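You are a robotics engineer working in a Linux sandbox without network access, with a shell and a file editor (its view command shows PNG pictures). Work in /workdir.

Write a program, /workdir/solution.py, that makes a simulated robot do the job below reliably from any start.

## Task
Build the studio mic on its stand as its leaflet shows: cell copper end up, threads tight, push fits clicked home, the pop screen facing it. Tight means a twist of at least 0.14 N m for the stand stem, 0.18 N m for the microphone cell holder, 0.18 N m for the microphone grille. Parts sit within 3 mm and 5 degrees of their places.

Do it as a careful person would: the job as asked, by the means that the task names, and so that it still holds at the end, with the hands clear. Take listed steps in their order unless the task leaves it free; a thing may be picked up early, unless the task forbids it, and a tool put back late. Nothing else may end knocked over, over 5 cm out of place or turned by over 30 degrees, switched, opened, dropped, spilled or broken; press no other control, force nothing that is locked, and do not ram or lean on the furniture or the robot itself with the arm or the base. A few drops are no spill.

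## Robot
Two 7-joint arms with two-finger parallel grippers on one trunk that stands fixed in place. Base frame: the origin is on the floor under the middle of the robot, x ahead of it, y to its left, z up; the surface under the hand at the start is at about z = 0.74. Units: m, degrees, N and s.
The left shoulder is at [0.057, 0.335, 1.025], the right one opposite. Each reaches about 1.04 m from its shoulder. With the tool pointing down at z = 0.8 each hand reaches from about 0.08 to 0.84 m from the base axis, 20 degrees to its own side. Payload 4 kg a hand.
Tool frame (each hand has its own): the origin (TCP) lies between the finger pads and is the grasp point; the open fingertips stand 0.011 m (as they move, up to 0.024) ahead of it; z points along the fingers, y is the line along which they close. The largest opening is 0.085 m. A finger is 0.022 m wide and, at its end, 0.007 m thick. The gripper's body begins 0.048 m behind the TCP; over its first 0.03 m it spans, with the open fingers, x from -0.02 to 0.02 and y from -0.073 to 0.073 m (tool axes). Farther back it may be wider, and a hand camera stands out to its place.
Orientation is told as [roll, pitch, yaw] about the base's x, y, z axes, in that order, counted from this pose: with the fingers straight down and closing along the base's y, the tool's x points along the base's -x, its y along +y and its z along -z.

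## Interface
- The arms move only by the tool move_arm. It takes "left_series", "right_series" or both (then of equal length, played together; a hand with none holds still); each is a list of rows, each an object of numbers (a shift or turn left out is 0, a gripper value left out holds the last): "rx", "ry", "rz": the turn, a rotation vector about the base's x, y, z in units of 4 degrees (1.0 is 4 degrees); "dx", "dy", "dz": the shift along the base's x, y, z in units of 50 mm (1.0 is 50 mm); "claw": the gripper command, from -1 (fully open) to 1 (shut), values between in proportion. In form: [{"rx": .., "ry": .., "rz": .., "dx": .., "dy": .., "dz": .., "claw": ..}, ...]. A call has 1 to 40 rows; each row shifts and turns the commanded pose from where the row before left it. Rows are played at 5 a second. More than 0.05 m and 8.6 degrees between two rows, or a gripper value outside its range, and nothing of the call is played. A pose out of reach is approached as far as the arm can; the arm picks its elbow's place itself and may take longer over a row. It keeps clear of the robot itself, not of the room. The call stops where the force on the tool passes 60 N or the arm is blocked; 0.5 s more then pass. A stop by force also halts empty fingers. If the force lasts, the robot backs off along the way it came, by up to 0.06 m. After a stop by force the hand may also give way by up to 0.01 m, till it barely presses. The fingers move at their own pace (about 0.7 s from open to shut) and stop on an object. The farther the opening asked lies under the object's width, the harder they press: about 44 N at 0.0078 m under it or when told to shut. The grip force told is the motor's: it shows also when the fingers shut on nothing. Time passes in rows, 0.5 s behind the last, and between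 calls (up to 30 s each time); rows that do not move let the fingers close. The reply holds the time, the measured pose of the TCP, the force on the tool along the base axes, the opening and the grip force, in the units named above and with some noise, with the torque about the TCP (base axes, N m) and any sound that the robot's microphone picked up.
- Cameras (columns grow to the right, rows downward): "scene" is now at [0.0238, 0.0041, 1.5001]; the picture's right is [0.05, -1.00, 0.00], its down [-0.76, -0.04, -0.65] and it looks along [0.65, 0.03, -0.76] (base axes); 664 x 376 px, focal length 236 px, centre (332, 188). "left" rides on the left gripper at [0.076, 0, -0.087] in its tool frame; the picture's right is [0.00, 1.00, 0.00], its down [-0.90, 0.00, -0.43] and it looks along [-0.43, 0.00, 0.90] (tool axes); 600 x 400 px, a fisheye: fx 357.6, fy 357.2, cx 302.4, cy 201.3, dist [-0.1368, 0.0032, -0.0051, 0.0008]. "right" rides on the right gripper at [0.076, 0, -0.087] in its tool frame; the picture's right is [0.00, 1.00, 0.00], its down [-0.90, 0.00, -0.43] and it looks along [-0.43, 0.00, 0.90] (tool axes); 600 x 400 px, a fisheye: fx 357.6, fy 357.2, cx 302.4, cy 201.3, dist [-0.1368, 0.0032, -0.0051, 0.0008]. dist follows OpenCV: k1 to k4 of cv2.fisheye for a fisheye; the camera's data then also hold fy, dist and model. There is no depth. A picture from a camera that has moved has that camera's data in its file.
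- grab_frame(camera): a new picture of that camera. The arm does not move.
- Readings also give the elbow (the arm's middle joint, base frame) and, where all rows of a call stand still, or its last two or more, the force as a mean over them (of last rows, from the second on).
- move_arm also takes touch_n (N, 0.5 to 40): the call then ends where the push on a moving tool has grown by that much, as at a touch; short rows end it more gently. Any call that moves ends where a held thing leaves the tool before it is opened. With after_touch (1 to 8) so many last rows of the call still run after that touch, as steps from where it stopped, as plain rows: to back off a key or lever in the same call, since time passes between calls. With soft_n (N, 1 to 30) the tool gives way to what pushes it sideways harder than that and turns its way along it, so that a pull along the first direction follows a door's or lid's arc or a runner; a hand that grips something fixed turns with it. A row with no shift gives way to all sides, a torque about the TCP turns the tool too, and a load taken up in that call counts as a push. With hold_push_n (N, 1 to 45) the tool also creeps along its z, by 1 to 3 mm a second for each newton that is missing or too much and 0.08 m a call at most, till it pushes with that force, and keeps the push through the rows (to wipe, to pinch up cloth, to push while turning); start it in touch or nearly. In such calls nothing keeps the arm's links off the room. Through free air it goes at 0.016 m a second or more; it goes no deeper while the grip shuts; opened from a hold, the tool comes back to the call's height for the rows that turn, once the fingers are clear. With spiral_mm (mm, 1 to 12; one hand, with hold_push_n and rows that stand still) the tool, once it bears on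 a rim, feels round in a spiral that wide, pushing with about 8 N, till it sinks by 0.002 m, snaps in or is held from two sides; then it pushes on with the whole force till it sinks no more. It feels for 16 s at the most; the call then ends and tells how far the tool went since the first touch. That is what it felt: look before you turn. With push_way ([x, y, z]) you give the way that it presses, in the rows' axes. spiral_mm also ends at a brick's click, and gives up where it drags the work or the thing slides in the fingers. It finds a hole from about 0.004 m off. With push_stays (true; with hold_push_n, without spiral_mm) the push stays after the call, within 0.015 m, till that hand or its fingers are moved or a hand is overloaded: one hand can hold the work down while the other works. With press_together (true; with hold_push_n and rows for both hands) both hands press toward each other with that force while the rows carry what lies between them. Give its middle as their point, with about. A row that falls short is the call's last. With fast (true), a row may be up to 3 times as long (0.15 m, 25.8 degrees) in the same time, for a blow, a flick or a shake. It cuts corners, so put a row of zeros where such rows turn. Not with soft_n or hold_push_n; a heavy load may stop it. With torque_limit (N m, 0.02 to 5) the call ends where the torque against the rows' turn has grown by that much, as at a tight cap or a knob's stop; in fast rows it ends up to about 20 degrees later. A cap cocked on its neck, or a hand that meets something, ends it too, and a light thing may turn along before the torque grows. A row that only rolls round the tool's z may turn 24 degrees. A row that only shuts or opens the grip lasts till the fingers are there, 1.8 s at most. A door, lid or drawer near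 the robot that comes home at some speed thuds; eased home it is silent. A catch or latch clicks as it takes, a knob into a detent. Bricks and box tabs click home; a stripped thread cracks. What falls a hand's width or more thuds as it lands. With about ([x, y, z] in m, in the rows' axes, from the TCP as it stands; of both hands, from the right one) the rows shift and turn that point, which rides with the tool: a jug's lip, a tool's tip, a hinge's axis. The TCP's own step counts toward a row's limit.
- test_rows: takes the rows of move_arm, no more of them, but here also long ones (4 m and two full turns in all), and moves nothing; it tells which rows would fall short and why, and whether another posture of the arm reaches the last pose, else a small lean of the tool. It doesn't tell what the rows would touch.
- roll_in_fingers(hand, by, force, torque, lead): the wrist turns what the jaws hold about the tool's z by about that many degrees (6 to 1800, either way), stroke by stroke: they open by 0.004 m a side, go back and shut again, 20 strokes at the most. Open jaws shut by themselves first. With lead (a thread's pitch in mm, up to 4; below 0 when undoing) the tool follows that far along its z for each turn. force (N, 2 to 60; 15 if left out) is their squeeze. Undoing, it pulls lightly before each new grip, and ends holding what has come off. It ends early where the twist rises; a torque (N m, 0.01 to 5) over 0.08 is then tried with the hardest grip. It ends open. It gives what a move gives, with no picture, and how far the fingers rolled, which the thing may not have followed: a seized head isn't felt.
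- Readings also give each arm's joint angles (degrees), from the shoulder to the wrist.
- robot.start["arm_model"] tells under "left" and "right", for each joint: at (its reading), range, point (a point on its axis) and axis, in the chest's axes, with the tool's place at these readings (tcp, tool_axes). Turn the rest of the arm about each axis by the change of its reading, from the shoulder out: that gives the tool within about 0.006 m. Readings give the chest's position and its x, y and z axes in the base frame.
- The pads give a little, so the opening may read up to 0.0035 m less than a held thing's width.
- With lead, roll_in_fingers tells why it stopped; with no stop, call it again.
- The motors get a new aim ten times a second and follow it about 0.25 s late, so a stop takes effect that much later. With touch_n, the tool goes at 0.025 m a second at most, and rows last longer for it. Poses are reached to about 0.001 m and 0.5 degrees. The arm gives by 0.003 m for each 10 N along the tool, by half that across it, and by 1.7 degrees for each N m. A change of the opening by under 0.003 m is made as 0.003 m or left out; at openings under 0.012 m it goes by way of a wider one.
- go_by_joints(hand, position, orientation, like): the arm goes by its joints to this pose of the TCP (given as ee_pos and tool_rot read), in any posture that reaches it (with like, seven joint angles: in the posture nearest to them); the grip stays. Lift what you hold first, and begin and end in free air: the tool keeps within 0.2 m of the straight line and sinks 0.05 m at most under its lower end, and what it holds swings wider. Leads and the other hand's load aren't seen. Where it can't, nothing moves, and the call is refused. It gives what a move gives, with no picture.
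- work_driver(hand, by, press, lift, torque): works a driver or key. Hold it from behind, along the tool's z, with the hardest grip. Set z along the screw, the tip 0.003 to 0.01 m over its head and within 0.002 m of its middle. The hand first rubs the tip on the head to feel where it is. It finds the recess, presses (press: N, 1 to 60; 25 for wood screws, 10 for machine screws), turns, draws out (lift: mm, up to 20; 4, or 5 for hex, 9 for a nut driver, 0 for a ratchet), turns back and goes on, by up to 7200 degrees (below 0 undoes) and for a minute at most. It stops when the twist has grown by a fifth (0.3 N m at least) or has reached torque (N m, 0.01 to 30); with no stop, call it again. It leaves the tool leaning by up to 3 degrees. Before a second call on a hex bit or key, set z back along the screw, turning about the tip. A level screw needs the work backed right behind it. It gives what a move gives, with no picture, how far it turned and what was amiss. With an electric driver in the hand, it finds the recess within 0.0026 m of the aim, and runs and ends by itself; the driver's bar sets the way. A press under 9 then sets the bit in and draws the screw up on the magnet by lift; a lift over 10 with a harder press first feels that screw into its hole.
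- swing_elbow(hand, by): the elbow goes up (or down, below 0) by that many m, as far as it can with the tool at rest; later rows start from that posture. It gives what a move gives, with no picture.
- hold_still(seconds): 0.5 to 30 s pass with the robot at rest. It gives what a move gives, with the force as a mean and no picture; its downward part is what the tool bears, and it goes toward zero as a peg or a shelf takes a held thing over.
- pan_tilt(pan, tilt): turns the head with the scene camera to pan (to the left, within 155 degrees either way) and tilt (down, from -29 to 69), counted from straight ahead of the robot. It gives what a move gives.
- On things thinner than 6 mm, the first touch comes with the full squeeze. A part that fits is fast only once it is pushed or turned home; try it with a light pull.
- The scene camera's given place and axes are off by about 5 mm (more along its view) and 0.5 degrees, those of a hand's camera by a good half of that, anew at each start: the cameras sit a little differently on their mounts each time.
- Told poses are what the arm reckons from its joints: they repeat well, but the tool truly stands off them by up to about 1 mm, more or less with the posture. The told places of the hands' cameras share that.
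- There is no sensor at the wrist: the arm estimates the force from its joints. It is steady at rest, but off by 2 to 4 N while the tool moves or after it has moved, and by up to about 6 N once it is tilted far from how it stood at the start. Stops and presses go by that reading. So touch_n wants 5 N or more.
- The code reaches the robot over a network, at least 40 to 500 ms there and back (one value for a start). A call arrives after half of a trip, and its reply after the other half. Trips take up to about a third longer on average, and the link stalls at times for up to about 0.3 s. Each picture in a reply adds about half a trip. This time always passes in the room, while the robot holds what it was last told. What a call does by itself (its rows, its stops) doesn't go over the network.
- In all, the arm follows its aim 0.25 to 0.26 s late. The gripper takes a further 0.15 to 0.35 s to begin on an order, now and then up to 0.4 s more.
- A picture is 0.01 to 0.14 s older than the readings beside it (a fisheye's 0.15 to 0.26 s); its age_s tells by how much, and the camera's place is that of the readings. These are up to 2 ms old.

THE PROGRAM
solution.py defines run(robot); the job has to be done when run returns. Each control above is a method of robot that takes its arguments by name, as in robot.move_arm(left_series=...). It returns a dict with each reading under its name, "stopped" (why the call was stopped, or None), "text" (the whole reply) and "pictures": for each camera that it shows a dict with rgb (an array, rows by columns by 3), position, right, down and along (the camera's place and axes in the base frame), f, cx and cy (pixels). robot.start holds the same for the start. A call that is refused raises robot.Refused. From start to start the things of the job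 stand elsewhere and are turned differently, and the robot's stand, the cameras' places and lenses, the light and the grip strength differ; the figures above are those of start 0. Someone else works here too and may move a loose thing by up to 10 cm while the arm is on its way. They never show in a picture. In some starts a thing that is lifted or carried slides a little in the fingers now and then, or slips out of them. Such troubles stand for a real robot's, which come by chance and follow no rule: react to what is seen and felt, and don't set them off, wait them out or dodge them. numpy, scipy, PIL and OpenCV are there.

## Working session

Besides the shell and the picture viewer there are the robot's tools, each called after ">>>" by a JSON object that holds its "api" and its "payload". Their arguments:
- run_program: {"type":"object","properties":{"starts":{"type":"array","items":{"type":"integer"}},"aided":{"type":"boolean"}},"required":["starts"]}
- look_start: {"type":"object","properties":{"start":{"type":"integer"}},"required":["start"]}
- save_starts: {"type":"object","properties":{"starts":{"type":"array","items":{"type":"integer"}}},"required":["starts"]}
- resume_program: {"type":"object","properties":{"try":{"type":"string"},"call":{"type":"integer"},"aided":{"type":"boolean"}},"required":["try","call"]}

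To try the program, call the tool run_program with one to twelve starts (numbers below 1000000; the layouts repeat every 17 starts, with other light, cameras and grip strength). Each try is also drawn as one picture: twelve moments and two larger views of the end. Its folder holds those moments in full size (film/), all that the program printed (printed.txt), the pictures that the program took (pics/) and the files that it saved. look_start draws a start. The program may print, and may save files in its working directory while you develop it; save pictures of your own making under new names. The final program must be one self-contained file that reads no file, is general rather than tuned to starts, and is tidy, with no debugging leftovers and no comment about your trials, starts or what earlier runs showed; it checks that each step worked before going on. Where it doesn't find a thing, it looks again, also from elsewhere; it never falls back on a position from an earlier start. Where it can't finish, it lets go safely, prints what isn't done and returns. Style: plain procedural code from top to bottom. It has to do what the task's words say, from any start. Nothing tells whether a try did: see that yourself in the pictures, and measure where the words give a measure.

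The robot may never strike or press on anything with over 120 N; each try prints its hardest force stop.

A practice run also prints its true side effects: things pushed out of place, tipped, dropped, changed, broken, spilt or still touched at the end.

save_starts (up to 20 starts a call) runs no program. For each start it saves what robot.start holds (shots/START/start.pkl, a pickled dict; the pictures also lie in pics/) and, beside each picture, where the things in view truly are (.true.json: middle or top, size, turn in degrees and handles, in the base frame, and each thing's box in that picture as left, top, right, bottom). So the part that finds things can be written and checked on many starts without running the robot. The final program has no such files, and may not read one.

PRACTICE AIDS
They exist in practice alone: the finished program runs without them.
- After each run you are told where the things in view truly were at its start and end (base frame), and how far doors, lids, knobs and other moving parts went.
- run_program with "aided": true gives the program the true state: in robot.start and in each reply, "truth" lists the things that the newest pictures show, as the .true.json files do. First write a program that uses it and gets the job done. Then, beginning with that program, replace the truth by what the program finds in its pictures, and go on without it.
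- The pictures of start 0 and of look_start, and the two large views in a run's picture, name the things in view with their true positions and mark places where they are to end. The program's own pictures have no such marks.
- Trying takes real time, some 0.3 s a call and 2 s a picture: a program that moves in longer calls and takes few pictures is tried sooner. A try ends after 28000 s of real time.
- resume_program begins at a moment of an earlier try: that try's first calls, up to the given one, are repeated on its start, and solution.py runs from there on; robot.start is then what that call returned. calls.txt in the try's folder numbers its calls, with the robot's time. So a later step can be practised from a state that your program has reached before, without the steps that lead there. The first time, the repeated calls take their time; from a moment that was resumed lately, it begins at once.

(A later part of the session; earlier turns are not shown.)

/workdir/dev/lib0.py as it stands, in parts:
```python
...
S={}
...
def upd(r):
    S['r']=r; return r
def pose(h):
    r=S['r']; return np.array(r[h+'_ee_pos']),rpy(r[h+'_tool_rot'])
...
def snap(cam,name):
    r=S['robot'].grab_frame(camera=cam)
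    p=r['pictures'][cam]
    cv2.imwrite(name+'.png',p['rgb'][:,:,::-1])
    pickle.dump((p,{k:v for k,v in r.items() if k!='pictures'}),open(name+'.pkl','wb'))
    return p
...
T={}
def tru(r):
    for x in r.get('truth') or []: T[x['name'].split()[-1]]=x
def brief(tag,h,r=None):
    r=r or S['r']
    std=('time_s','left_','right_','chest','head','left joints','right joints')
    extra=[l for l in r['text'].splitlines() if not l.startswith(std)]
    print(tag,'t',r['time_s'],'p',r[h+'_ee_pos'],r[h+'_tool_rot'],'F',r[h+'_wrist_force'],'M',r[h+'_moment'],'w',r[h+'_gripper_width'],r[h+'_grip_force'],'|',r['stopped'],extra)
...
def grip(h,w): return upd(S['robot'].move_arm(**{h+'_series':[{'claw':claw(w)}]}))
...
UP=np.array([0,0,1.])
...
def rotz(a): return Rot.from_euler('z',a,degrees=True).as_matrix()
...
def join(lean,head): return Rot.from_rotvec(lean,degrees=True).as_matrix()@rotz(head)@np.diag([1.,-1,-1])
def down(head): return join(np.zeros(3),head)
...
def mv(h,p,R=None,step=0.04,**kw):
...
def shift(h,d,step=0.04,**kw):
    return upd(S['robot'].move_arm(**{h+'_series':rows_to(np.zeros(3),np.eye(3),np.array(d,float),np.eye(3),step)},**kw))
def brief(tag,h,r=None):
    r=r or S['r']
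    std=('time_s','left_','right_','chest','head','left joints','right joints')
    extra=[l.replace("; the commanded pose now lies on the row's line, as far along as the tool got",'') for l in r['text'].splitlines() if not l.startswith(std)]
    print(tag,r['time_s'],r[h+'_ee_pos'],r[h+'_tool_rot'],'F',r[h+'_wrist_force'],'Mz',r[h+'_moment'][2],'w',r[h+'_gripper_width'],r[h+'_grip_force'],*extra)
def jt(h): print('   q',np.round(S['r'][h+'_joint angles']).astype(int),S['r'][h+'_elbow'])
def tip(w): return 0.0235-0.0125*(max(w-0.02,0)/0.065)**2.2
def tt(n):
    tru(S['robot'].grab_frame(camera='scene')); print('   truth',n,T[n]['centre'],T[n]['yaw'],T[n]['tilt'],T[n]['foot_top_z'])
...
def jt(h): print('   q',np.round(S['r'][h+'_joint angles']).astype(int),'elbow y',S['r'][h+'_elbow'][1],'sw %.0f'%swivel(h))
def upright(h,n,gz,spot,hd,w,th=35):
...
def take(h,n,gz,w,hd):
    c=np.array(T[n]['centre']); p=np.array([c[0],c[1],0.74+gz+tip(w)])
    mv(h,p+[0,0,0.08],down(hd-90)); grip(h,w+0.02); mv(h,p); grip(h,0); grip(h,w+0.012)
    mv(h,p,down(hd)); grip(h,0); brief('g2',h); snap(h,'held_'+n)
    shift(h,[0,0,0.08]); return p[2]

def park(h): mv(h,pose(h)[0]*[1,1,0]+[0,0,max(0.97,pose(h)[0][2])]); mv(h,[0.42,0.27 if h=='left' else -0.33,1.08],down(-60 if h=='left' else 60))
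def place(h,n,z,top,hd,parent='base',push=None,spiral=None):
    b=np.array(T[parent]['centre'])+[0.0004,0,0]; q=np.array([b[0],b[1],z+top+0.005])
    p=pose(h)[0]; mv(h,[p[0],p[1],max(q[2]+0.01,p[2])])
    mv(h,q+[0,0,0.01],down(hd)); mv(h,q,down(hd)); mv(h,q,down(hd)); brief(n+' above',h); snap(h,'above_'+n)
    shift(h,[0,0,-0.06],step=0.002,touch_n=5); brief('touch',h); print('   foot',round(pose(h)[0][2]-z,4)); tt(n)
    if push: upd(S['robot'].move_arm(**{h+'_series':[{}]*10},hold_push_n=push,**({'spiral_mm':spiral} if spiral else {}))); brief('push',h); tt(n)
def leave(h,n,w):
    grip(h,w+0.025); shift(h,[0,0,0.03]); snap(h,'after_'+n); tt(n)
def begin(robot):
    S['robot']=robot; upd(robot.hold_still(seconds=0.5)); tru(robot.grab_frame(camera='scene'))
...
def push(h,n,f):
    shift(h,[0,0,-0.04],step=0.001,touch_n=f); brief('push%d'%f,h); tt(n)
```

>>> {"api": "resume_program", "payload": {"try": "015_start9", "call": 154, "aided": true}}

```text
start 9: the program ran to its end; ended at 637 s after 73 calls; force stops 0; side effects: mc preamp is still touched; picture: runs/019_start9/film.png
truly, at the start (base frame, m): microphone stand base middle [0.633, -0.026, 0.755], turned -1.0 degrees; brass spacer middle [0.46, 0.22, 0.744], turned 22.0 degrees; orange rubber damper middle [0.498, -0.276, 0.744], turned -159.0 degrees; copper-topped cell middle [0.491, 0.274, 0.765], turned 49.0 degrees; red trim ring middle [0.399, 0.209, 0.744], turned 169.0 degrees; yellow foam liner middle [0.46, -0.105, 0.754], turned -75.0 degrees; stand stem middle [0.487, 0.151, 0.753], turned 92.0 degrees; microphone cell holder middle [0.513, 0.028, 0.761], turned 121.0 degrees; blue microphone sleeve middle [0.411, 0.004, 0.761], turned -97.0 degrees; microphone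 preamplifier middle [0.592, 0.194, 0.759], turned -7.0 degrees; microphone capsule middle [0.661, -0.262, 0.751], turned -111.0 degrees; microphone grille middle [0.681, -0.132, 0.763], turned -80.0 degrees; pop screen middle [0.707, 0.227, 0.855], turned -94.0 degrees
truly, at the end (base frame, m): microphone stand base middle [0.632, -0.026, 0.755], turned -2.0 degrees; brass spacer middle [0.632, -0.026, 0.784], turned 15.0 degrees; orange rubber damper middle [0.633, -0.026, 0.792], turned -177.0 degrees; copper-topped cell middle [0.633, -0.026, 0.846], turned 53.0 degrees; red trim ring middle [0.399, 0.209, 0.744], turned 169.0 degrees; yellow foam liner middle [0.46, -0.105, 0.754], turned -75.0 degrees; stand stem middle [0.632, -0.026, 0.782], turned -119.0 degrees; microphone cell holder middle [0.632, -0.026, 0.826], turned 74.0 degrees; blue microphone sleeve middle [0.632, -0.026, 0.847], turned 90.0 degrees; microphone preamplifier middle [0.631, -0.025, 0.899], turned -16.0 degrees; microphone capsule middle [0.661, -0.262, 0.751], turned -111.0 degrees; microphone grille middle [0.681, -0.132, 0.763], turned -80.0 degrees; pop screen middle [0.707, 0.227, 0.855], turned -94.0 degrees; microphone leaflet middle [0.856, 0.008, 0.873], turned -89.0 degrees; brass thumb nut middle [0.595, -0.463, 0.895], turned -90.0 degrees; peg board middle [0.705, 0.202, 0.754], turned -94.0 degrees
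08   23   67 -138] elbow y -0.029 sw 22
put 536.3 [0.3241, -0.1295, 0.7936] [0.2, 54.9, 120.2] F [0.5, -0.7, 1.0] Mz 0.13 w 0.0422 36.6 stopped in row 6 (right hand): the force on the tool changed by as much as was asked
   truth sleeve [0.33, -0.14, 0.773] 119.0 180 [0.74, 0.806]
g2 556.0 [0.3299, -0.1395, 0.8027] [0.0, 0.1, -120.2] F [-0.8, 1.0, 0.5] Mz 0.11 w 0.0414 36.3
sleeve above 564.0 [0.6317, -0.0262, 0.9425] [0.3, 0.0, -149.9] F [-0.3, -0.5, 0.5] Mz 0.01 w 0.0414 35.9
touch 571.3 [0.6324, -0.0253, 0.8821] [0.3, 0.1, -149.9] F [-1.0, 0.3, 1.1] Mz 0.13 w 0.0414 36.1
   foot 0.0798
   truth sleeve [0.632, -0.026, 0.853] 89.0 180 [0.82, 0.886]
push20 577.1 [0.6329, -0.0252, 0.8765] [0.0, 0.4, -149.8] F [-0.2, 1.2, 1.6] Mz 0.05 w 0.0414 36.2 heard: snap stopped in row 22 (right hand): the force on the tool changed by as much as was asked
   truth sleeve [0.632, -0.026, 0.847] 89.0 180 [0.814, 0.88]
   truth sleeve [0.632, -0.026, 0.847] 89.0 180 [0.814, 0.88]
g2 602.6 [0.5923, 0.1947, 0.7752] [0.1, 0.0, 160.1] F [0.0, 1.3, 0.0] Mz 0.01 w 0.0327 36.5
preamplifier above 610.1 [0.6331, -0.026, 0.9294] [0.3, 0.2, 150.1] F [-1.1, 0.7, -1.2] Mz 0.0 w 0.0327 36.8
touch 613.5 [0.6328, -0.0263, 0.9146] [-0.1, -0.1, 150.0] F [-0.5, -0.6, 0.1] Mz 0.0 w 0.0327 36.7 stopped in row 10 (left hand): the force on the tool changed by as much as was asked
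   foot 0.1395
   truth preamplifier [0.633, -0.026, 0.898] -16.0 0 [0.879, 0.917]
press15 616.8 [0.6321, -0.0259, 0.9096] [0.0, 0.3, 150.0] F [-1.2, -0.2, 14.4] Mz 0.06 w 0.0327 36.7
press25 619.7 [0.6319, -0.0261, 0.9096] [-0.1, 0.5, 149.9] F [-1.2, 0.2, 23.8] Mz 0.04 w 0.0327 36.6
press32 622.7 [0.632, -0.0261, 0.9096] [0.0, 0.5, 150.0] F [-1.5, 1.8, 31.7] Mz 0.01 w 0.0327 36.6
press38 625.5 [0.6315, -0.026, 0.9097] [-0.1, 0.9, 150.1] F [0.3, 1.2, 37.0] Mz -0.11 w 0.0327 36.1
press45 628.4 [0.6315, -0.0259, 0.9096] [-0.1, 1.1, 150.1] F [-0.9, 1.3, 43.9] Mz -0.09 w 0.0327 36.6
   truth preamplifier [0.632, -0.026, 0.893] -16.0 0 [0.874, 0.912]
relax 631.7 [0.6302, -0.0247, 0.9106] [-0.1, 3.3, 150.4] F [0.3, -1.1, 3.3] Mz 0.0 w 0.0327 36.7
up2 632.7 [0.6302, -0.0247, 0.9106] [-0.2, 3.3, 150.4] F [1.1, -2.1, 0.3] Mz 0.0 w 0.0327 36.9
up2 633.7 [0.6302, -0.0246, 0.9107] [-0.1, 3.3, 150.4] F [1.5, -3.1, -2.3] Mz 0.01 w 0.0327 36.9
up2 634.8 [0.6303, -0.0246, 0.9124] [-0.1, 3.4, 150.4] F [0.1, -2.1, -2.2] Mz -0.03 w 0.0327 37.2
up2 636.5 [0.63, -0.0252, 0.9157] [-0.3, 3.3, 150.4] F [0.5, 0.6, -1.9] Mz -0.08 w 0.0327 37.4
```

```bash
cd /workdir; ls runs/004_start9 runs/003_start9 runs/002_start0 | head -120; python - <<'E'
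import cv2,numpy as np
fs=['runs/018_start9/end0.png','runs/018_start9/end1.png','runs/018_start9/inhand_sleeve.png','runs/019_start9/held_sleeve.png','runs/019_start9/after_sleeve.png','runs/016_start9/after_sleeve.png']
o=[]
for f in fs:
    a=cv2.imread(f)
    if a is None: print('no',f); a=np.zeros((400,600,3),np.uint8)
    a=a[100:340,200:400].astype(float)/255
    a=(np.clip(a*1.3,0,1)**0.55*255).astype(np.uint8)
    o.append(cv2.resize(a,None,fx=2.6,fy=2.6,interpolation=cv2.INTER_CUBIC))
cv2.imwrite('v/a.png',np.vstack([np.hstack(o[:3]),np.hstack(o[3:])]))
E
```

```text
runs/002_start0:
calls.txt
film
film.png
leaf_0.pkl
leaf_0.png
leaf_1.pkl
leaf_1.png
leaf_2.pkl
leaf_2.png
leaf_3.pkl
leaf_3.png
leaf_4.pkl
leaf_4.png
leaf_5.pkl
leaf_5.png
leaf_6.pkl
leaf_6.png
leaf_7.pkl
leaf_7.png
leaf_8.pkl
leaf_8.png
leaf_all.pkl
leaf_all.png
pics
printed.txt
sc.pkl
sc.png
solution.py

runs/003_start9:
calls.txt
film
film.png
pics
printed.txt
solution.py

runs/004_start9:
base_0.pkl
base_0.png
base_1.pkl
base_1.png
base_2.pkl
base_2.png
base_3.pkl
base_3.png
calls.txt
capsule_0.pkl
capsule_0.png
capsule_1.pkl
capsule_1.png
capsule_2.pkl
capsule_2.png
capsule_3.pkl
capsule_3.png
cell_0.pkl
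cell_0.png
cell_1.pkl
cell_1.png
cell_2.pkl
cell_2.png
cell_3.pkl
cell_3.png
film
film.png
grille_0.pkl
grille_0.png
grille_1.pkl
grille_1.png
grille_2.pkl
grille_2.png
grille_3.pkl
grille_3.png
holder_0.pkl
holder_0.png
holder_1.pkl
holder_1.png
holder_2.pkl
holder_2.png
holder_3.pkl
holder_3.png
liner_0.pkl
liner_0.png
liner_1.pkl
liner_1.png
liner_2.pkl
liner_2.png
liner_3.pkl
liner_3.png
pics
preamplifier_0.pkl
preamplifier_0.png
preamplifier_1.pkl
preamplifier_1.png
preamplifier_2.pkl
preamplifier_2.png
preamplifier_3.pkl
preamplifier_3.png
printed.txt
sleeve_0.pkl
sleeve_0.png
sleeve_1.pkl
sleeve_1.png
sleeve_2.pkl
sleeve_2.png
sleeve_3.pkl
sleeve_3.png
solution.py
stem_0.pkl
stem_0.png
stem_1.pkl
stem_1.png
stem_2.pkl
stem_2.png
stem_3.pkl
stem_3.png
no runs/016_start9/after_sleeve.png[ WARN:0@0.049] global loadsave.cpp:275 findDecoder imread_('runs/016_start9/after_sleeve.png'): can't open/read file: check file path/integrity
```

View /workdir/v/a.png

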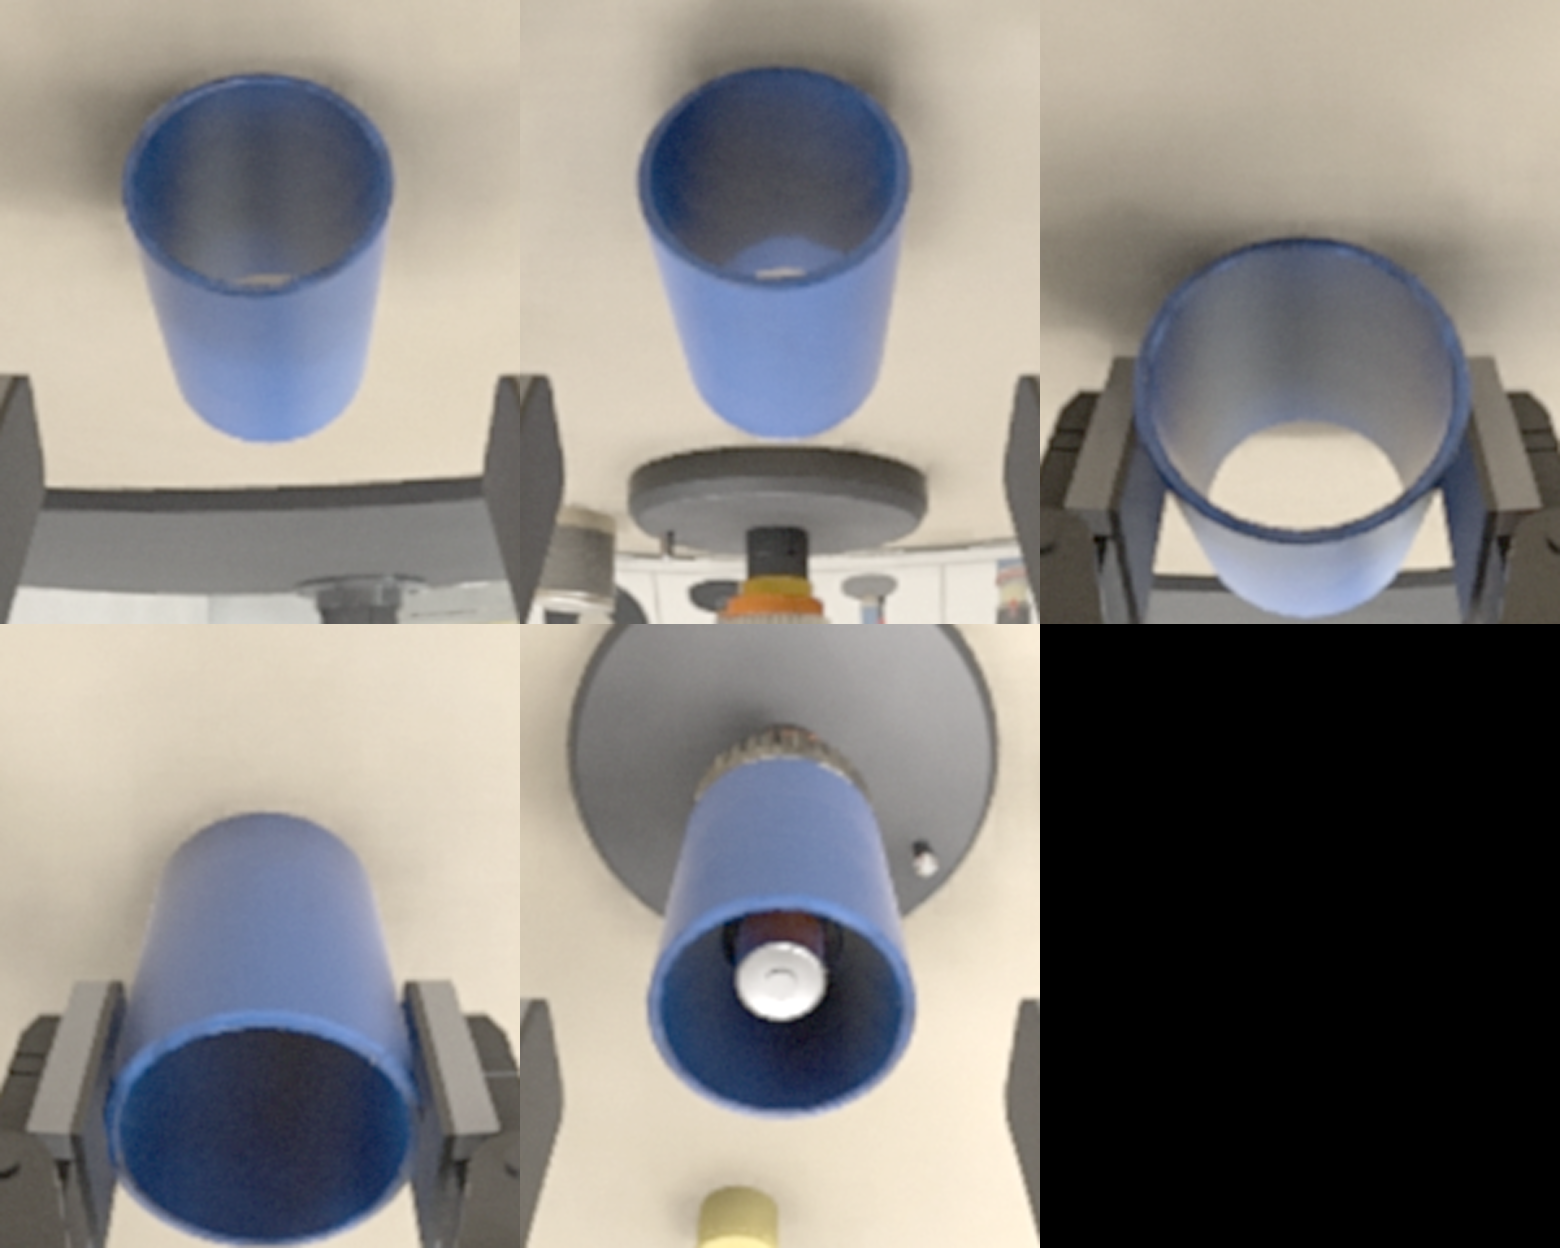

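```bash
cd /workdir; grep -n "snap" runs/019_start9/log.txt runs/017_start9/log.txt runs/016_start9/log.txt | cut -c1-260; tail -45 runs/019_start9/calls.txt | head -20 | cut -c1-150; head -3 runs/017_start9/calls.txt | cut -c1-200;  cat dev/e7.py; cut -c1-200 runs/017_start9/log.txt | head -24
```

```text
runs/019_start9/log.txt:38:38 577.1 move_arm right=40 touch_n=20 p[0.6329,-0.0252,0.8765] r[0.0,0.4,-149.8] q[23,55,-12,50,11,75,-3] ey-0.20 F[-0.2,1.2,1.6] Mz0.05 w0.0414 | heard: snap / stopped in row 22 (right hand): the force on the tool changed by as much
runs/017_start9/log.txt:22:22 731.1 move_arm right=10 hold_push_n=32 soft_n=2 p[0.6331,-0.0252,0.9499] r[-0.4,-0.9,-149.5] q[21,56,-23,38,19,90,-4] ey-0.21 F[-1.9,0.0,32.1] Mz-0.1 w0.0095 | heard: snap, snap
183 556.3 s grab_frame
184 557.7 s move_arm
185 558.9 s move_arm
186 561.8 s move_arm
187 563.0 s move_arm
188 564.0 s move_arm
189 564.3 s grab_frame
190 571.3 s move_arm
191 571.6 s grab_frame
192 577.1 s move_arm
193 577.4 s grab_frame
194 579.1 s move_arm
195 580.1 s move_arm
196 580.5 s grab_frame
197 581.1 s grab_frame
198 582.3 s move_arm
199 583.4 s move_arm
200 587.0 s move_arm
201 590.2 s move_arm
202 592.4 s move_arm
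1 3.8 s move_arm
2 7.6 s move_arm
3 9.2 s move_arm
def pull(h,n):
    shift(h,[0,0,0.009],step=0.0007,touch_n=6); brief('pull',h); tt(n)
def yaws():
    tru(S['robot'].grab_frame(camera='scene')); print([(n[:4],T[n]['yaw'],T[n]['foot_top_z'][0]) for n in ('grille','preamplifier','sleeve','holder','stem','base')])
def push(h,n,f):
    shift(h,[0,0,-0.04],step=0.001,touch_n=f); brief('push%d'%f,h); tt(n)
def run(robot):
    begin(robot); h='right'; S['flip']=-90
    upd(robot.roll_in_fingers(hand=h,by=1800,force=20,torque=0.3,lead=1.25)); brief('roll',h); yaws()
    leave(h,'holder',0.042); shift(h,[0,0,.06]); park(h); h='left'
    z=take(h,'cell',0.038,0.014,-20); place(h,'cell',z,0.118,-20); leave(h,'cell',0.014); park(h); h='right'
    upright(h,'sleeve',0.045,[0.33,-0.14,0.74],-60,0.042)
    z=take(h,'sleeve',0.040,0.042,60); place(h,'sleeve',z,0.135,30); push(h,'sleeve',20); pull(h,'sleeve')
    leave(h,'sleeve',0.042)
    shift(h,[0,0,.03]); park(h); h='left'
    z=take(h,'preamplifier',0.014,0.033,-20); place(h,'preamplifier',z,0.142,-30); push(h,'preamplifier',20); pull(h,'preamplifier')
1 693.5 hold_still seconds=0.5 | 
2  grab_frame camera=scene
3 697.2 move_arm right=40 touch_n=6 p[0.6327,-0.0251,0.9291] r[-0.3,0.0,-150.2] q[20,55,-25,43,20,84,-7] ey-0.22 F[-2.3,0.5,2.0] Mz-0.04 w0.0247 | stopped in row 12 (right hand): the force on the tool
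4  grab_frame camera=scene
5 699.5 move_arm right=1 p[0.6327,-0.025,0.9291] r[-0.4,0.0,-150.2] q[20,55,-25,43,20,84,-7] ey-0.22 F[-2.4,0.4,1.3] Mz-0.04 w0.0502 | 
6 700.6 move_arm right=1 p[0.6317,-0.0262,0.9589] r[-0.4,0.0,-150.2] q[20,54,-25,39,20,89,-6] ey-0.22 F[-0.9,1.1,1.0] Mz0.12 w0.0502 | 
7  grab_frame camera=right
8  grab_frame camera=scene
9 703.2 move_arm right=1 p[0.6318,-0.0261,0.9591] r[-0.4,0.0,-150.2] q[20,54,-25,39,20,89,-6] ey-0.22 F[-0.6,0.2,1.1] Mz0.1 w0.0095 | 
10 704.4 move_arm right=2 p[0.6311,-0.0954,0.9685] r[-0.5,0.1,-150.1] q[12,49,-25,50,18,85,-2] ey-0.27 F[-0.4,1.5,-0.5] Mz-0.07 w0.0095 | 
11 709.5 move_arm right=21 p[0.6324,-0.0538,0.9372] r[0.2,-52.9,90.1] q[-11,52,-27,75,-38,57,-73] ey-0.40 F[-1.6,-3.8,6.6] Mz-0.03 w0.0103 | 
12 710.8 hold_still seconds=0.5 | 
13  grab_frame camera=right
14 716.4 move_arm right=21 p[0.6319,-0.0933,0.9643] r[-0.4,0.4,-150.3] q[13,49,-25,50,18,84,-2] ey-0.27 F[-1.7,0.2,0.5] Mz0.03 w0.0095 | 
15 717.8 move_arm right=2 p[0.6315,-0.0263,0.9593] r[-0.2,0.1,-150.1] q[21,54,-24,40,19,89,-6] ey-0.22 F[0.0,-0.1,-0.3] Mz0.01 w0.0095 | 
16 721.1 move_arm right=40 touch_n=6 p[0.6327,-0.0264,0.9526] r[-0.3,0.1,-150.1] q[21,54,-24,40,19,88,-6] ey-0.22 F[-0.6,-1.7,1.5] Mz0.11 w0.0095 | stopped in row 13 (right hand): the force on the too
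17  grab_frame camera=scene
18 724.5 move_arm right=10 hold_push_n=15 soft_n=2 p[0.6326,-0.0255,0.9521] r[-0.2,0.7,-150.2] q[20,54,-24,42,19,86,-6] ey-0.22 F[-1.1,-1.6,14.3] Mz0.08 w0.0095 | 
19  grab_frame camera=scene
20 727.9 move_arm right=10 hold_push_n=25 soft_n=2 p[0.6328,-0.025,0.9517] r[0.5,0.5,-150.4] q[21,54,-23,41,19,87,-6] ey-0.21 F[-3.3,-0.6,26.0] Mz-0.11 w0.0095 | 
21  grab_frame camera=scene
22 731.1 move_arm right=10 hold_push_n=32 soft_n=2 p[0.6331,-0.0252,0.9499] r[-0.4,-0.9,-149.5] q[21,56,-23,38,19,90,-4] ey-0.21 F[-1.9,0.0,32.1] Mz-0.1 w0.0095 | heard: snap, snap
23  grab_frame camera=scene
24 734.4 move_arm right=10 hold_push_n=38 soft_n=2 p[0.6324,-0.0255,0.9499] r[0.0,-0.3,-149.5] q[21,55,-23,39,19,88,-5] ey-0.21 F[0.5,0.7,38.8] Mz-0.03 w0.0095 | 
```

```bash
cd /workdir; cat > dev/e9.py <<'E'
def run(robot):
    begin(robot); h='right'
    for i in range(16):
        shift(h,[0,0,0.002]); r=upd(robot.hold_still(seconds=0.5)); tru(robot.grab_frame(camera='right'))
        print(r['right_ee_pos'][2],r['right_wrist_force'][2],T['sleeve']['foot_top_z'][0],T['base']['foot_top_z'][0],end=' | ')
    print()
    grip(h,0.07); mv(h,[0.6325,-0.026,0.88]); 
    R=join(-np.cross(UP,rotz(60)[:,0])*60,60)
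    mv(h,[0.6,-0.08,0.96]); mv(h,[0.59,-0.1,0.88],R); p=np.array([0.6325,-0.026,0.806])-R[:,2]*0.012
    mv(h,p-R[:,2]*0.05,R); mv(h,p,R); grip(h,0); brief('g',h)
    shift(h,[0,0,0.04],step=0.002); r=upd(robot.hold_still(seconds=1)); brief('lift',h); tt('base'); snap(h,'lifted')
E
cat dev/lib0.py dev/e9.py dev/log.py > solution.py
```

```text
(no output)
```

>>> {"api": "resume_program", "payload": {"try": "019_start9", "call": 193, "aided": true}}

```text
start 9: the program ran to its end; ended at 645 s after 61 calls; force stops 0; side effects: mc tail is still touched; mc sleeve is still touched; picture: runs/020_start9/film.png
truly, at the start (base frame, m): microphone stand base middle [0.633, -0.026, 0.755], turned -1.0 degrees; brass spacer middle [0.46, 0.22, 0.744], turned 22.0 degrees; orange rubber damper middle [0.498, -0.276, 0.744], turned -159.0 degrees; copper-topped cell middle [0.491, 0.274, 0.765], turned 49.0 degrees; red trim ring middle [0.399, 0.209, 0.744], turned 169.0 degrees; yellow foam liner middle [0.46, -0.105, 0.754], turned -75.0 degrees; stand stem middle [0.487, 0.151, 0.753], turned 92.0 degrees; microphone cell holder middle [0.513, 0.028, 0.761], turned 121.0 degrees; blue microphone sleeve middle [0.411, 0.004, 0.761], turned -97.0 degrees; microphone preamplifier middle [0.592, 0.194, 0.759], turned -7.0 degrees; microphone capsule middle [0.661, -0.262, 0.751], turned -111.0 degrees; microphone grille middle [0.681, -0.132, 0.763], turned -80.0 degrees; pop screen middle [0.707, 0.227, 0.855], turned -94.0 degrees
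truly, at the end (base frame, m): microphone stand base middle [0.63, -0.033, 0.795], turned -2.0 degrees; copper-topped cell middle [0.63, -0.032, 0.885], turned 51.0 degrees; red trim ring middle [0.399, 0.209, 0.744], turned 169.0 degrees; yellow foam liner middle [0.46, -0.105, 0.754], turned -75.0 degrees; microphone cell holder middle [0.63, -0.032, 0.865], turned 72.0 degrees; blue microphone sleeve middle [0.63, -0.032, 0.886], turned 87.0 degrees; microphone preamplifier middle [0.592, 0.194, 0.759], turned -7.0 degrees; microphone capsule middle [0.661, -0.262, 0.751], turned -111.0 degrees; microphone grille middle [0.681, -0.132, 0.763], turned -80.0 degrees; pop screen middle [0.707, 0.227, 0.855], turned -94.0 degrees; microphone leaflet middle [0.856, 0.008, 0.873], turned -89.0 degrees; peg board middle [0.705, 0.202, 0.754], turned -94.0 degrees; orange tray middle [0.677, -0.35, 0.754], turned -90.0 degrees
0.8772 -2.2 0.814 0.74 | 0.8771 -5.0 0.814 0.74 | 0.8771 -7.5 0.814 0.74 | 0.8771 -9.0 0.814 0.74 | 0.8772 -11.6 0.814 0.74 | 0.8776 -13.7 0.815 0.74 | 0.8776 -14.4 0.815 0.74 | 0.8774 -13.9 0.815 0.74 | 0.8774 -14.7 0.814 0.74 | 0.8775 -14.8 0.815 0.74 | 0.8777 -16.0 0.815 0.74 | 0.8777 -15.5 0.815 0.74 | 0.8777 -14.4 0.815 0.74 | 0.8779 -14.7 0.815 0.74 | 0.878 -15.8 0.815 0.74 | 0.8776 -7.5 0.814 0.74 | 
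g 636.9 [0.6235, -0.0323, 0.8127] [-0.3, 60.4, -119.9] F [-4.7, 0.1, 3.0] Mz -0.05 w 0.041 36.7 stops so far: 1
lift 644.3 [0.6279, -0.0346, 0.8518] [0.0, 59.8, -120.3] F [-0.1, -1.3, -17.6] Mz -0.11 w 0.041 36.8 stops so far: 1
   truth base [0.63, -0.033, 0.795] -2.0 1 [0.778, 0.811]
```

```bash
cd /workdir; grep move_arm runs/020_start9/log.txt | head -17 | cut -c1-30,130-330; python - <<'E'
import pickle
f=open('runs/020_start9/all.pkl','rb')
while 1:
    try: n,name,kw,r,p=pickle.load(f)
    except EOFError: break
    if n in (24,48): print(r['text'])
E
```

```text
3 579.2 move_arm right=1 p[0.641 | 
6 581.9 move_arm right=1 p[0.641 | 
9 584.8 move_arm right=1 p[0.6041 | 
12 587.6 move_arm right=1 p[0..041 | 
15 590.4 move_arm right=1 p[0.0.041 | 
18 593.2 move_arm right=1 p[0.w0.041 | 
21 596.1 move_arm right=1 p[0.0.041 | 
24 598.9 move_arm right=1 p[0.w0.041 | 
27 601.9 move_arm right=1 p[0. w0.041 | 
30 604.6 move_arm right=1 p[0..041 | 
33 607.6 move_arm right=1 p[0.0.041 | 
36 610.5 move_arm right=1 p[0.w0.041 | 
39 613.4 move_arm right=1 p[0.1 w0.041 | 
42 616.2 move_arm right=1 p[0.1 w0.041 | 
45 619.2 move_arm right=1 p[0.w0.041 | 
48 622.7 move_arm right=1 p[0. w0.041 | stops so far: 1 / stopped in row 1 (right hand): the arm was blocked
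51 626.5 move_arm right=1 p[0..0703 | stops so far: 1
time_s: 598.9
left_ee_pos: [0.4208, 0.27, 1.0791]
left_tool_rot: [0.1, 0.2, 120.2]
left_wrist_force: [-0.2, 1.0, -0.5]
left_moment: [-0.11, -0.03, -0.09]
left_gripper_width: 0.0388
left_grip_force: 0.1
left_joint angles: [27.2, 7.4, 21.1, 92.7, -2.9, 80.4, 54.0]
left_elbow: [0.113, 0.309, 1.442]
right_ee_pos: [0.6307, -0.0272, 0.8775]
right_tool_rot: [0.0, -0.8, -150.1]
right_wrist_force: [0.0, -1.6, -14.6]
right_moment: [0.22, -0.3, -0.02]
right_gripper_width: 0.041
right_grip_force: 36.0
right_joint angles: [23.5, 55.9, -12.3, 48.8, 10.5, 76.8, -3.1]
right_elbow: [0.3811, -0.1971, 1.262]
right joints allow a turn about the tool's z of: [190.0, -190.0]
chest position: [0.0003, 0.0001, 1.0247]
chest axes: [[1.0, 0.0, -0.0004], [0.0, 1.0, 0.0], [0.0004, 0.0, 1.0]]
head pan, tilt: [-7.0, 54.9]
time_s: 622.7
left_ee_pos: [0.4204, 0.2699, 1.0793]
left_tool_rot: [0.1, 0.2, 120.2]
left_wrist_force: [0.5, 0.7, -0.4]
left_moment: [-0.05, 0.07, -0.05]
left_gripper_width: 0.0388
left_grip_force: 0.1
left_joint angles: [27.2, 7.4, 21.1, 92.7, -2.9, 80.4, 54.0]
left_elbow: [0.113, 0.309, 1.442]
right_ee_pos: [0.6274, -0.0283, 0.8775]
right_tool_rot: [-0.3, -1.8, -150.0]
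right_wrist_force: [-3.7, -3.5, -6.4]
right_moment: [0.4, -0.11, -0.05]
right_gripper_width: 0.041
right_grip_force: 36.5
right_joint angles: [23.5, 56.3, -12.2, 48.0, 10.1, 78.3, -2.7]
right_elbow: [0.3832, -0.1961, 1.2591]
right joints allow a turn about the tool's z of: [190.0, -190.0]
chest position: [0.0, 0.0, 1.0247]
chest axes: [[1.0, 0.0, 0.0], [0.0, 1.0, 0.0001], [0.0, -0.0001, 1.0]]
head pan, tilt: [-7.0, 54.9]
stops so far: 1
stopped in row 1 (right hand): the arm was blocked; the commanded pose is now the measured one
```

```bash
cd /workdir; cat > dev/e9.py <<'E'
def run(robot):
    begin(robot); h='left'
    R=join(-np.cross(UP,rotz(-85)[:,0])*62,-85)
    grip(h,0.06)
    mv(h,[0.58,0.14,0.98],down(-85)); 
    for f in (.3,.6,1): mv(h,[0.6,0.1,0.98-0.1*f],join(-np.cross(UP,rotz(-85)[:,0])*62*f,-85)); jt(h)
    p=np.array([0.6325,-0.026,0.772])-R[:,2]*0.014
    mv(h,p-R[:,2]*0.05,R); mv(h,p,R); grip(h,0); brief('g',h); shift(h,[0,0,-0.008]); brief('d',h); snap(h,'hold')
    h='right'
    for f in (14,17,20,23,26,29,32,36,40):
        r=shift(h,[0,0,0.04],step=0.001,touch_n=f); brief('pull%d'%f,h)
        if not r['stopped']: break
    tt('sleeve'); tt('base')
E
sed -i 's/-85/-50/g; s/\[0.58,0.14,0.98\]/[0.5,0.12,0.98]/; s/\[0.6,0.1,0.98-0.1\*f\]/[0.54,0.08,0.98-0.1*f]/' dev/e9.py
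cat dev/lib0.py dev/e9.py dev/log.py > solution.py
```

```text
(no output)
```

>>> {"api": "resume_program", "payload": {"try": "019_start9", "call": 193, "aided": true}}

```text
start 9: the program ran to its end; ended at 673 s after 23 calls; force stops 0; side effects: mc sleeve is still touched; picture: runs/021_start9/film.png
truly, at the start (base frame, m): microphone stand base middle [0.633, -0.026, 0.755], turned -1.0 degrees; brass spacer middle [0.46, 0.22, 0.744], turned 22.0 degrees; orange rubber damper middle [0.498, -0.276, 0.744], turned -159.0 degrees; copper-topped cell middle [0.491, 0.274, 0.765], turned 49.0 degrees; red trim ring middle [0.399, 0.209, 0.744], turned 169.0 degrees; yellow foam liner middle [0.46, -0.105, 0.754], turned -75.0 degrees; stand stem middle [0.487, 0.151, 0.753], turned 92.0 degrees; microphone cell holder middle [0.513, 0.028, 0.761], turned 121.0 degrees; blue microphone sleeve middle [0.411, 0.004, 0.761], turned -97.0 degrees; microphone preamplifier middle [0.592, 0.194, 0.759], turned -7.0 degrees; microphone capsule middle [0.661, -0.262, 0.751], turned -111.0 degrees; microphone grille middle [0.681, -0.132, 0.763], turned -80.0 degrees; pop screen middle [0.707, 0.227, 0.855], turned -94.0 degrees
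truly, at the end (base frame, m): microphone stand base middle [0.577, -0.05, 0.755], turned -2.0 degrees; brass spacer middle [0.577, -0.05, 0.784], turned 14.0 degrees; orange rubber damper middle [0.577, -0.05, 0.792], turned -178.0 degrees; copper-topped cell middle [0.577, -0.05, 0.846], turned 52.0 degrees; red trim ring middle [0.399, 0.209, 0.744], turned 169.0 degrees; yellow foam liner middle [0.46, -0.105, 0.754], turned -75.0 degrees; stand stem middle [0.577, -0.05, 0.782], turned -120.0 degrees; microphone cell holder middle [0.577, -0.05, 0.826], turned 73.0 degrees; blue microphone sleeve middle [0.577, -0.05, 0.847], turned 87.0 degrees; microphone preamplifier middle [0.592, 0.194, 0.759], turned -7.0 degrees; microphone capsule middle [0.661, -0.262, 0.751], turned -111.0 degrees; microphone grille middle [0.681, -0.132, 0.763], turned -80.0 degrees; pop screen middle [0.707, 0.227, 0.855], turned -94.0 degrees; peg board middle [0.705, 0.202, 0.754], turned -94.0 degrees; microphone leaflet middle [0.856, 0.008, 0.873], turned -89.0 degrees; orange tray middle [0.677, -0.35, 0.754], turned -90.0 degrees
 Mz 0.03 w 0.041 36.7 the left upper arm leant on something, up to 24 N hardest press of base, trunk or arm so far: 34 N stops so far: 3 stopped in row 10 (right hand): the force on the tool changed by as much as was asked
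pull17 607.0 [0.6264, -0.0275, 0.8778] [-0.3, -2.6, -149.9] F [-4.7, -3.5, -5.7] Mz 0.05 w 0.041 35.9 the left upper arm leant on something, up to 9 N hardest press of base, trunk or arm so far: 34 N stops so far: 4 stopped in row 40 (right hand): the arm was blocked; the commanded pose is now the measured one
pull20 616.3 [0.6206, -0.0297, 0.8775] [-0.4, -5.3, -149.9] F [-6.3, -2.3, -5.0] Mz -0.03 w 0.041 36.6 hardest press of base, trunk or arm so far: 34 N stops so far: 5 stopped in row 40 (right hand): the arm was blocked; the commanded pose is now the measured one
pull23 625.6 [0.6134, -0.0327, 0.8775] [-0.6, -8.4, -149.9] F [-4.5, -0.4, -7.0] Mz -0.09 w 0.041 35.9 hardest press of base, trunk or arm so far: 34 N stops so far: 6 stopped in row 40 (right hand): the arm was blocked; the commanded pose is now the measured one
pull26 635.0 [0.6075, -0.0349, 0.8777] [-0.7, -10.9, -149.9] F [-3.2, -2.8, -4.4] Mz -0.01 w 0.041 36.2 hardest press of base, trunk or arm so far: 34 N stops so far: 7 stopped in row 40 (right hand): the arm was blocked; the commanded pose is now the measured one
pull29 644.3 [0.6009, -0.0379, 0.8774] [-0.8, -13.9, -149.8] F [-4.0, -0.6, -6.3] Mz 0.0 w 0.041 36.5 hardest press of base, trunk or arm so far: 34 N stops so far: 8 stopped in row 40 (right hand): the arm was blocked; the commanded pose is now the measured one
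pull32 653.7 [0.5952, -0.0404, 0.8775] [-0.9, -16.8, -149.8] F [-5.5, 0.3, -6.2] Mz -0.03 w 0.041 36.9 hardest press of base, trunk or arm so far: 34 N stops so far: 9 stopped in row 40 (right hand): the arm was blocked; the commanded pose is now the measured one
pull36 663.1 [0.5898, -0.0429, 0.8768] [-0.9, -19.9, -149.8] F [-3.3, 0.5, -6.4] Mz 0.01 w 0.041 36.5 hardest press of base, trunk or arm so far: 34 N stops so far: 10 stopped in row 40 (right hand): the arm was blocked; the commanded pose is now the measured one
pull40 672.4 [0.5839, -0.0456, 0.8763] [-0.7, -22.8, -149.7] F [-1.8, 0.0, -6.5] Mz 0.0 w 0.041 36.4 hardest press of base, trunk or arm so far: 34 N stops so far: 11 stopped in row 40 (right hand): the arm was blocked; the commanded pose is now the measured one
   truth sleeve [0.577, -0.05, 0.847] 87.0 180 [0.814, 0.88]
   truth base [0.577, -0.05, 0.755] -2.0 0 [0.74, 0.771]
```

```bash
cd /workdir; cut -c1-330 runs/021_start9/log.txt | head -16
```

```text
1 577.5 hold_still seconds=0.5 | 
2  grab_frame camera=scene
3 580.5 move_arm left=1 p[0.4196,0.2702,1.0791] r[0.1,0.2,120.2] q[27,7,21,93,-3,80,54] ey0.31 F[-0.8,0.4,-0.9] Mz-0.04 w0.0597 | 
4 583.1 move_arm left=5 p[0.4995,0.1217,0.9811] r[0.1,-0.1,130.0] q[36,27,17,84,-8,70,32] ey0.22 F[0.0,-0.3,0.0] Mz-0.12 w0.0597 | 
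5 585.4 move_arm left=3 p[0.5404,0.0787,0.9491] r[0.1,18.8,130.1] q[32,26,13,96,-21,44,42] ey0.24 F[-0.6,2.1,-1.2] Mz0.01 w0.0597 | 
6 587.0 move_arm left=3 p[0.5404,0.0799,0.9191] r[0.0,37.0,130.0] q[-1,27,-23,115,-47,12,76] ey0.34 F[0.0,1.0,-1.2] Mz-0.03 w0.0597 | 
7 588.6 move_arm left=4 p[0.5379,0.081,0.905] r[-1.2,43.3,128.9] q[-22,39,-53,121,-48,-8,88] ey0.44 F[0.4,1.5,-1.1] Mz-0.09 w0.0597 | the left upper arm leant on something, up to 49 N / hardest press of base, trunk or arm so far: 34 N / stops so far: 1 / stopped in row 3 (left hand): the arm was blocked (upper arm on something o
8 590.5 move_arm left=4 p[0.5391,0.0642,0.9068] r[-2.3,43.9,127.5] q[-20,40,-53,121,-48,-10,87] ey0.43 F[1.0,2.0,-0.4] Mz-0.3 w0.0597 | the left upper arm leant on something, up to 39 N / hardest press of base, trunk or arm so far: 34 N / stops so far: 2 / stopped in row 2 (left hand): the arm was blocked
9 591.7 move_arm left=5 p[0.5453,0.0563,0.8936] r[-1.9,44.9,127.5] q[-20,44,-56,120,-45,-14,86] ey0.44 F[1.1,0.5,-0.2] Mz-0.18 w0.0597 | the left upper arm leant on something, up to 21 N / hardest press of base, trunk or arm so far: 34 N / stops so far: 3 / stopped in row 2 (left hand): the arm was blocked
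10 593.3 move_arm left=1 p[0.5457,0.0583,0.8939] r[-2.4,44.9,127.5] q[-20,44,-56,120,-45,-15,86] ey0.44 F[0.3,2.4,-0.7] Mz-0.14 w0.0 | the left upper arm leant on something, up to 12 N / hardest press of base, trunk or arm so far: 34 N / stops so far: 3
11 594.3 move_arm left=1 p[0.5462,0.0563,0.8897] r[-3.1,45.0,126.8] q[-20,45,-56,121,-44,-16,86] ey0.44 F[0.4,1.6,-0.6] Mz-0.16 w0.0 | the left upper arm leant on something, up to 24 N / hardest press of base, trunk or arm so far: 34 N / stops so far: 3
12  grab_frame camera=left
13 597.7 move_arm right=40 touch_n=14 p[0.6307,-0.0265,0.8771] r[-0.1,-0.3,-149.9] q[23,56,-12,50,10,76,-3] ey-0.20 F[-5.0,-3.0,-2.1] Mz0.03 w0.041 | the left upper arm leant on something, up to 24 N / hardest press of base, trunk or arm so far: 34 N / stops so far: 3 / stopped in row 10 (right hand): the force on the tool chang
14 607.0 move_arm right=40 touch_n=17 p[0.6264,-0.0275,0.8778] r[-0.3,-2.6,-149.9] q[24,57,-12,46,10,80,-2] ey-0.19 F[-4.7,-3.5,-5.7] Mz0.05 w0.041 | the left upper arm leant on something, up to 9 N / hardest press of base, trunk or arm so far: 34 N / stops so far: 4 / stopped in row 40 (right hand): the arm was blocked
15 616.3 move_arm right=40 touch_n=20 p[0.6206,-0.0297,0.8775] r[-0.4,-5.3,-149.9] q[24,59,-12,43,10,84,-2] ey-0.19 F[-6.3,-2.3,-5.0] Mz-0.03 w0.041 | hardest press of base, trunk or arm so far: 34 N / stops so far: 5 / stopped in row 40 (right hand): the arm was blocked
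16 625.6 move_arm right=40 touch_n=23 p[0.6134,-0.0327,0.8775] r[-0.6,-8.4,-149.9] q[25,60,-11,40,9,89,-2] ey-0.18 F[-4.5,-0.4,-7.0] Mz-0.09 w0.041 | hardest press of base, trunk or arm so far: 34 N / stops so far: 6 / stopped in row 40 (right hand): the arm was blocked
```

```bash
cd /workdir; cat > dev/e10.py <<'E'
def sync(h):
    r=shift(h,[0,0,-0.004],step=0.001,touch_n=5)
def seat(h,n,z,want,f=6,sp=2):
    for i in range(3):
        if pose(h)[0][2]-z<want+0.0012: break
        upd(S['robot'].move_arm(**{h+'_series':[{}]*3},hold_push_n=f,spiral_mm=sp)); brief('spiral',h); print('   foot',round(pose(h)[0][2]-z,4))
        if pose(h)[0][2]-z<want+0.0012: break
        shift(h,[0,0,-0.04],step=0.002,touch_n=5); print('   foot',round(pose(h)[0][2]-z,4))
def feel(h,top,w):
    b=np.array(T['base']['centre']); p=pose(h)[0]; mv(h,[p[0],p[1],0.74+top+0.035]); grip(h,w); mv(h,[b[0],b[1],0.74+top+0.03]); shift(h,[0,0,-0.02],step=0.001,touch_n=5); print('   top',round(pose(h)[0][2]-tip(w)-0.74,4))
def run(robot):
    begin(robot); h='right'; S['flip']=-90
    upright(h,'sleeve',0.045,[0.33,-0.14,0.74],-60,0.042)
    z=take(h,'sleeve',0.040,0.042,60); place(h,'sleeve',z,0.125,30); seat(h,'sleeve',z,0.076)
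    leave(h,'sleeve',0.042); feel(h,0.142,0.032)
    shift(h,[0,0,.03]); park(h); h='left'
    z=take(h,'preamplifier',0.012,0.033,-20); place(h,'preamplifier',z,0.150,-30); seat(h,'preamplifier',z,0.138)
    leave(h,'preamplifier',0.033); feel(h,0.168,0.016); tt('preamplifier'); tt('sleeve')
    shift(h,[0,0,.005]); grip(h,0.06); p=pose(h)[0]; mv(h,[p[0],p[1],0.74+0.110+tip(0.042)]); grip(h,0); brief('g',h)
    for f in (12,16,20,26):
        push(h,'sleeve',f)
        if 'snap' in S['r']['text']: break
    grip(h,0.06); feel(h,0.166,0.016)
    for f in (15,20,25,30,35,40):
        shift(h,[0,0,-0.05],step=0.00125,touch_n=f); brief('push%d'%f,h)
        if 'snap' in S['r']['text']: break
    tt('preamplifier')
E
cat dev/lib0.py dev/e10.py dev/log.py > solution.py
```

```text
(no output)
```

>>> {"api": "resume_program", "payload": {"try": "015_start9", "call": 154, "aided": true}}

```text
start 9: the program ran to its end; ended at 725 s after 103 calls; force stops 0; side effects: none; picture: runs/022_start9/film.png
truly, at the start (base frame, m): microphone stand base middle [0.633, -0.026, 0.755], turned -1.0 degrees; brass spacer middle [0.46, 0.22, 0.744], turned 22.0 degrees; orange rubber damper middle [0.498, -0.276, 0.744], turned -159.0 degrees; copper-topped cell middle [0.491, 0.274, 0.765], turned 49.0 degrees; red trim ring middle [0.399, 0.209, 0.744], turned 169.0 degrees; yellow foam liner middle [0.46, -0.105, 0.754], turned -75.0 degrees; stand stem middle [0.487, 0.151, 0.753], turned 92.0 degrees; microphone cell holder middle [0.513, 0.028, 0.761], turned 121.0 degrees; blue microphone sleeve middle [0.411, 0.004, 0.761], turned -97.0 degrees; microphone preamplifier middle [0.592, 0.194, 0.759], turned -7.0 degrees; microphone capsule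 middle [0.661, -0.262, 0.751], turned -111.0 degrees; microphone grille middle [0.681, -0.132, 0.763], turned -80.0 degrees; pop screen middle [0.707, 0.227, 0.855], turned -94.0 degrees
truly, at the end (base frame, m): microphone stand base middle [0.632, -0.026, 0.755], turned -2.0 degrees; brass spacer middle [0.632, -0.026, 0.784], turned 15.0 degrees; orange rubber damper middle [0.633, -0.026, 0.792], turned -177.0 degrees; red trim ring middle [0.399, 0.209, 0.744], turned 169.0 degrees; yellow foam liner middle [0.46, -0.105, 0.754], turned -75.0 degrees; stand stem middle [0.632, -0.026, 0.782], turned -119.0 degrees; microphone cell holder middle [0.632, -0.026, 0.826], turned 74.0 degrees; blue microphone sleeve middle [0.633, -0.026, 0.847], turned 97.0 degrees; microphone preamplifier middle [0.633, -0.026, 0.894], turned -18.0 degrees; microphone capsule middle [0.661, -0.262, 0.751], turned -111.0 degrees; microphone grille middle [0.681, -0.132, 0.763], turned -80.0 degrees; pop screen middle [0.707, 0.227, 0.855], turned -94.0 degrees; microphone leaflet middle [0.856, 0.008, 0.873], turned -89.0 degrees; brass thumb nut middle [0.595, -0.463, 0.895], turned -90.0 degrees; peg board middle [0.705, 0.202, 0.754], turned -94.0 degrees; valve guard middle [0.595, -0.56, 0.881], turned -90.0 degrees
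ol went since the first touch: [0.0002, -0.0003, 0.0002] stopped in row 3 (left hand): it sank and bears again, or is held from two sides; the commanded pose is now the measured one
   foot 0.1399
   foot 0.1399
   truth preamplifier [0.633, -0.026, 0.895] -18.0 0 [0.876, 0.914]
   top 0.1667
   truth preamplifier [0.633, -0.026, 0.895] -18.0 0 [0.876, 0.914]
   truth sleeve [0.632, -0.026, 0.847] 97.0 0 [0.814, 0.88]
g 676.5 [0.632, -0.0262, 0.8718] [-0.2, -0.6, 152.5] F [0.0, 0.3, -0.1] Mz -0.02 w 0.041 37.3
push12 679.3 [0.632, -0.0262, 0.8718] [-0.2, -0.7, 152.5] F [-1.2, 1.2, 0.1] Mz 0.0 w 0.041 36.8 stopped in row 10 (left hand): the force on the tool changed by as much as was asked
   truth sleeve [0.632, -0.026, 0.847] 97.0 0 [0.814, 0.88]
push16 683.2 [0.6321, -0.0262, 0.8718] [-0.1, -0.6, 152.5] F [-1.3, 0.6, -0.5] Mz -0.03 w 0.041 37.1 stopped in row 13 (left hand): the force on the tool changed by as much as was asked
   truth sleeve [0.632, -0.026, 0.847] 97.0 0 [0.814, 0.88]
push20 687.7 [0.6321, -0.0262, 0.8718] [-0.2, -0.5, 152.5] F [-0.9, 0.8, 0.1] Mz -0.01 w 0.041 36.7 stopped in row 16 (left hand): the force on the tool changed by as much as was asked
   truth sleeve [0.632, -0.026, 0.847] 97.0 0 [0.814, 0.88]
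push26 693.1 [0.6321, -0.0263, 0.8718] [-0.1, -0.4, 152.5] F [-3.6, 1.8, 0.6] Mz -0.05 w 0.041 37.0 stopped in row 20 (left hand): the force on the tool changed by as much as was asked
   truth sleeve [0.633, -0.026, 0.847] 97.0 0 [0.814, 0.88]
   top 0.1666
push15 705.1 [0.6327, -0.0263, 0.93] [-0.1, -0.4, 152.5] F [-0.6, -1.1, 0.7] Mz -0.05 w 0.0163 0.3 stopped in row 12 (left hand): the force on the tool changed by as much as was asked
push20 709.1 [0.6322, -0.0262, 0.93] [-0.1, -0.2, 152.5] F [0.3, 1.1, 1.9] Mz -0.07 w 0.0163 0.0 stopped in row 15 (left hand): the force on the tool changed by as much as was asked
push25 713.5 [0.6327, -0.0262, 0.93] [0.2, -0.4, 152.4] F [-0.4, 0.4, 2.9] Mz -0.1 w 0.0163 0.1 stopped in row 18 (left hand): the force on the tool changed by as much as was asked
push30 718.5 [0.6325, -0.0261, 0.93] [0.0, -0.2, 152.3] F [0.8, 1.2, 2.9] Mz -0.03 w 0.0163 0.3 stopped in row 21 (left hand): the force on the tool changed by as much as was asked
push35 724.1 [0.6318, -0.0255, 0.9287] [0.1, -0.3, 152.7] F [-1.2, 0.8, 1.8] Mz -0.09 w 0.0163 0.7 heard: snap stopped in row 24 (left hand): the force on the tool changed by as much as was asked
   truth preamplifier [0.633, -0.026, 0.894] -18.0 0 [0.874, 0.913]
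```

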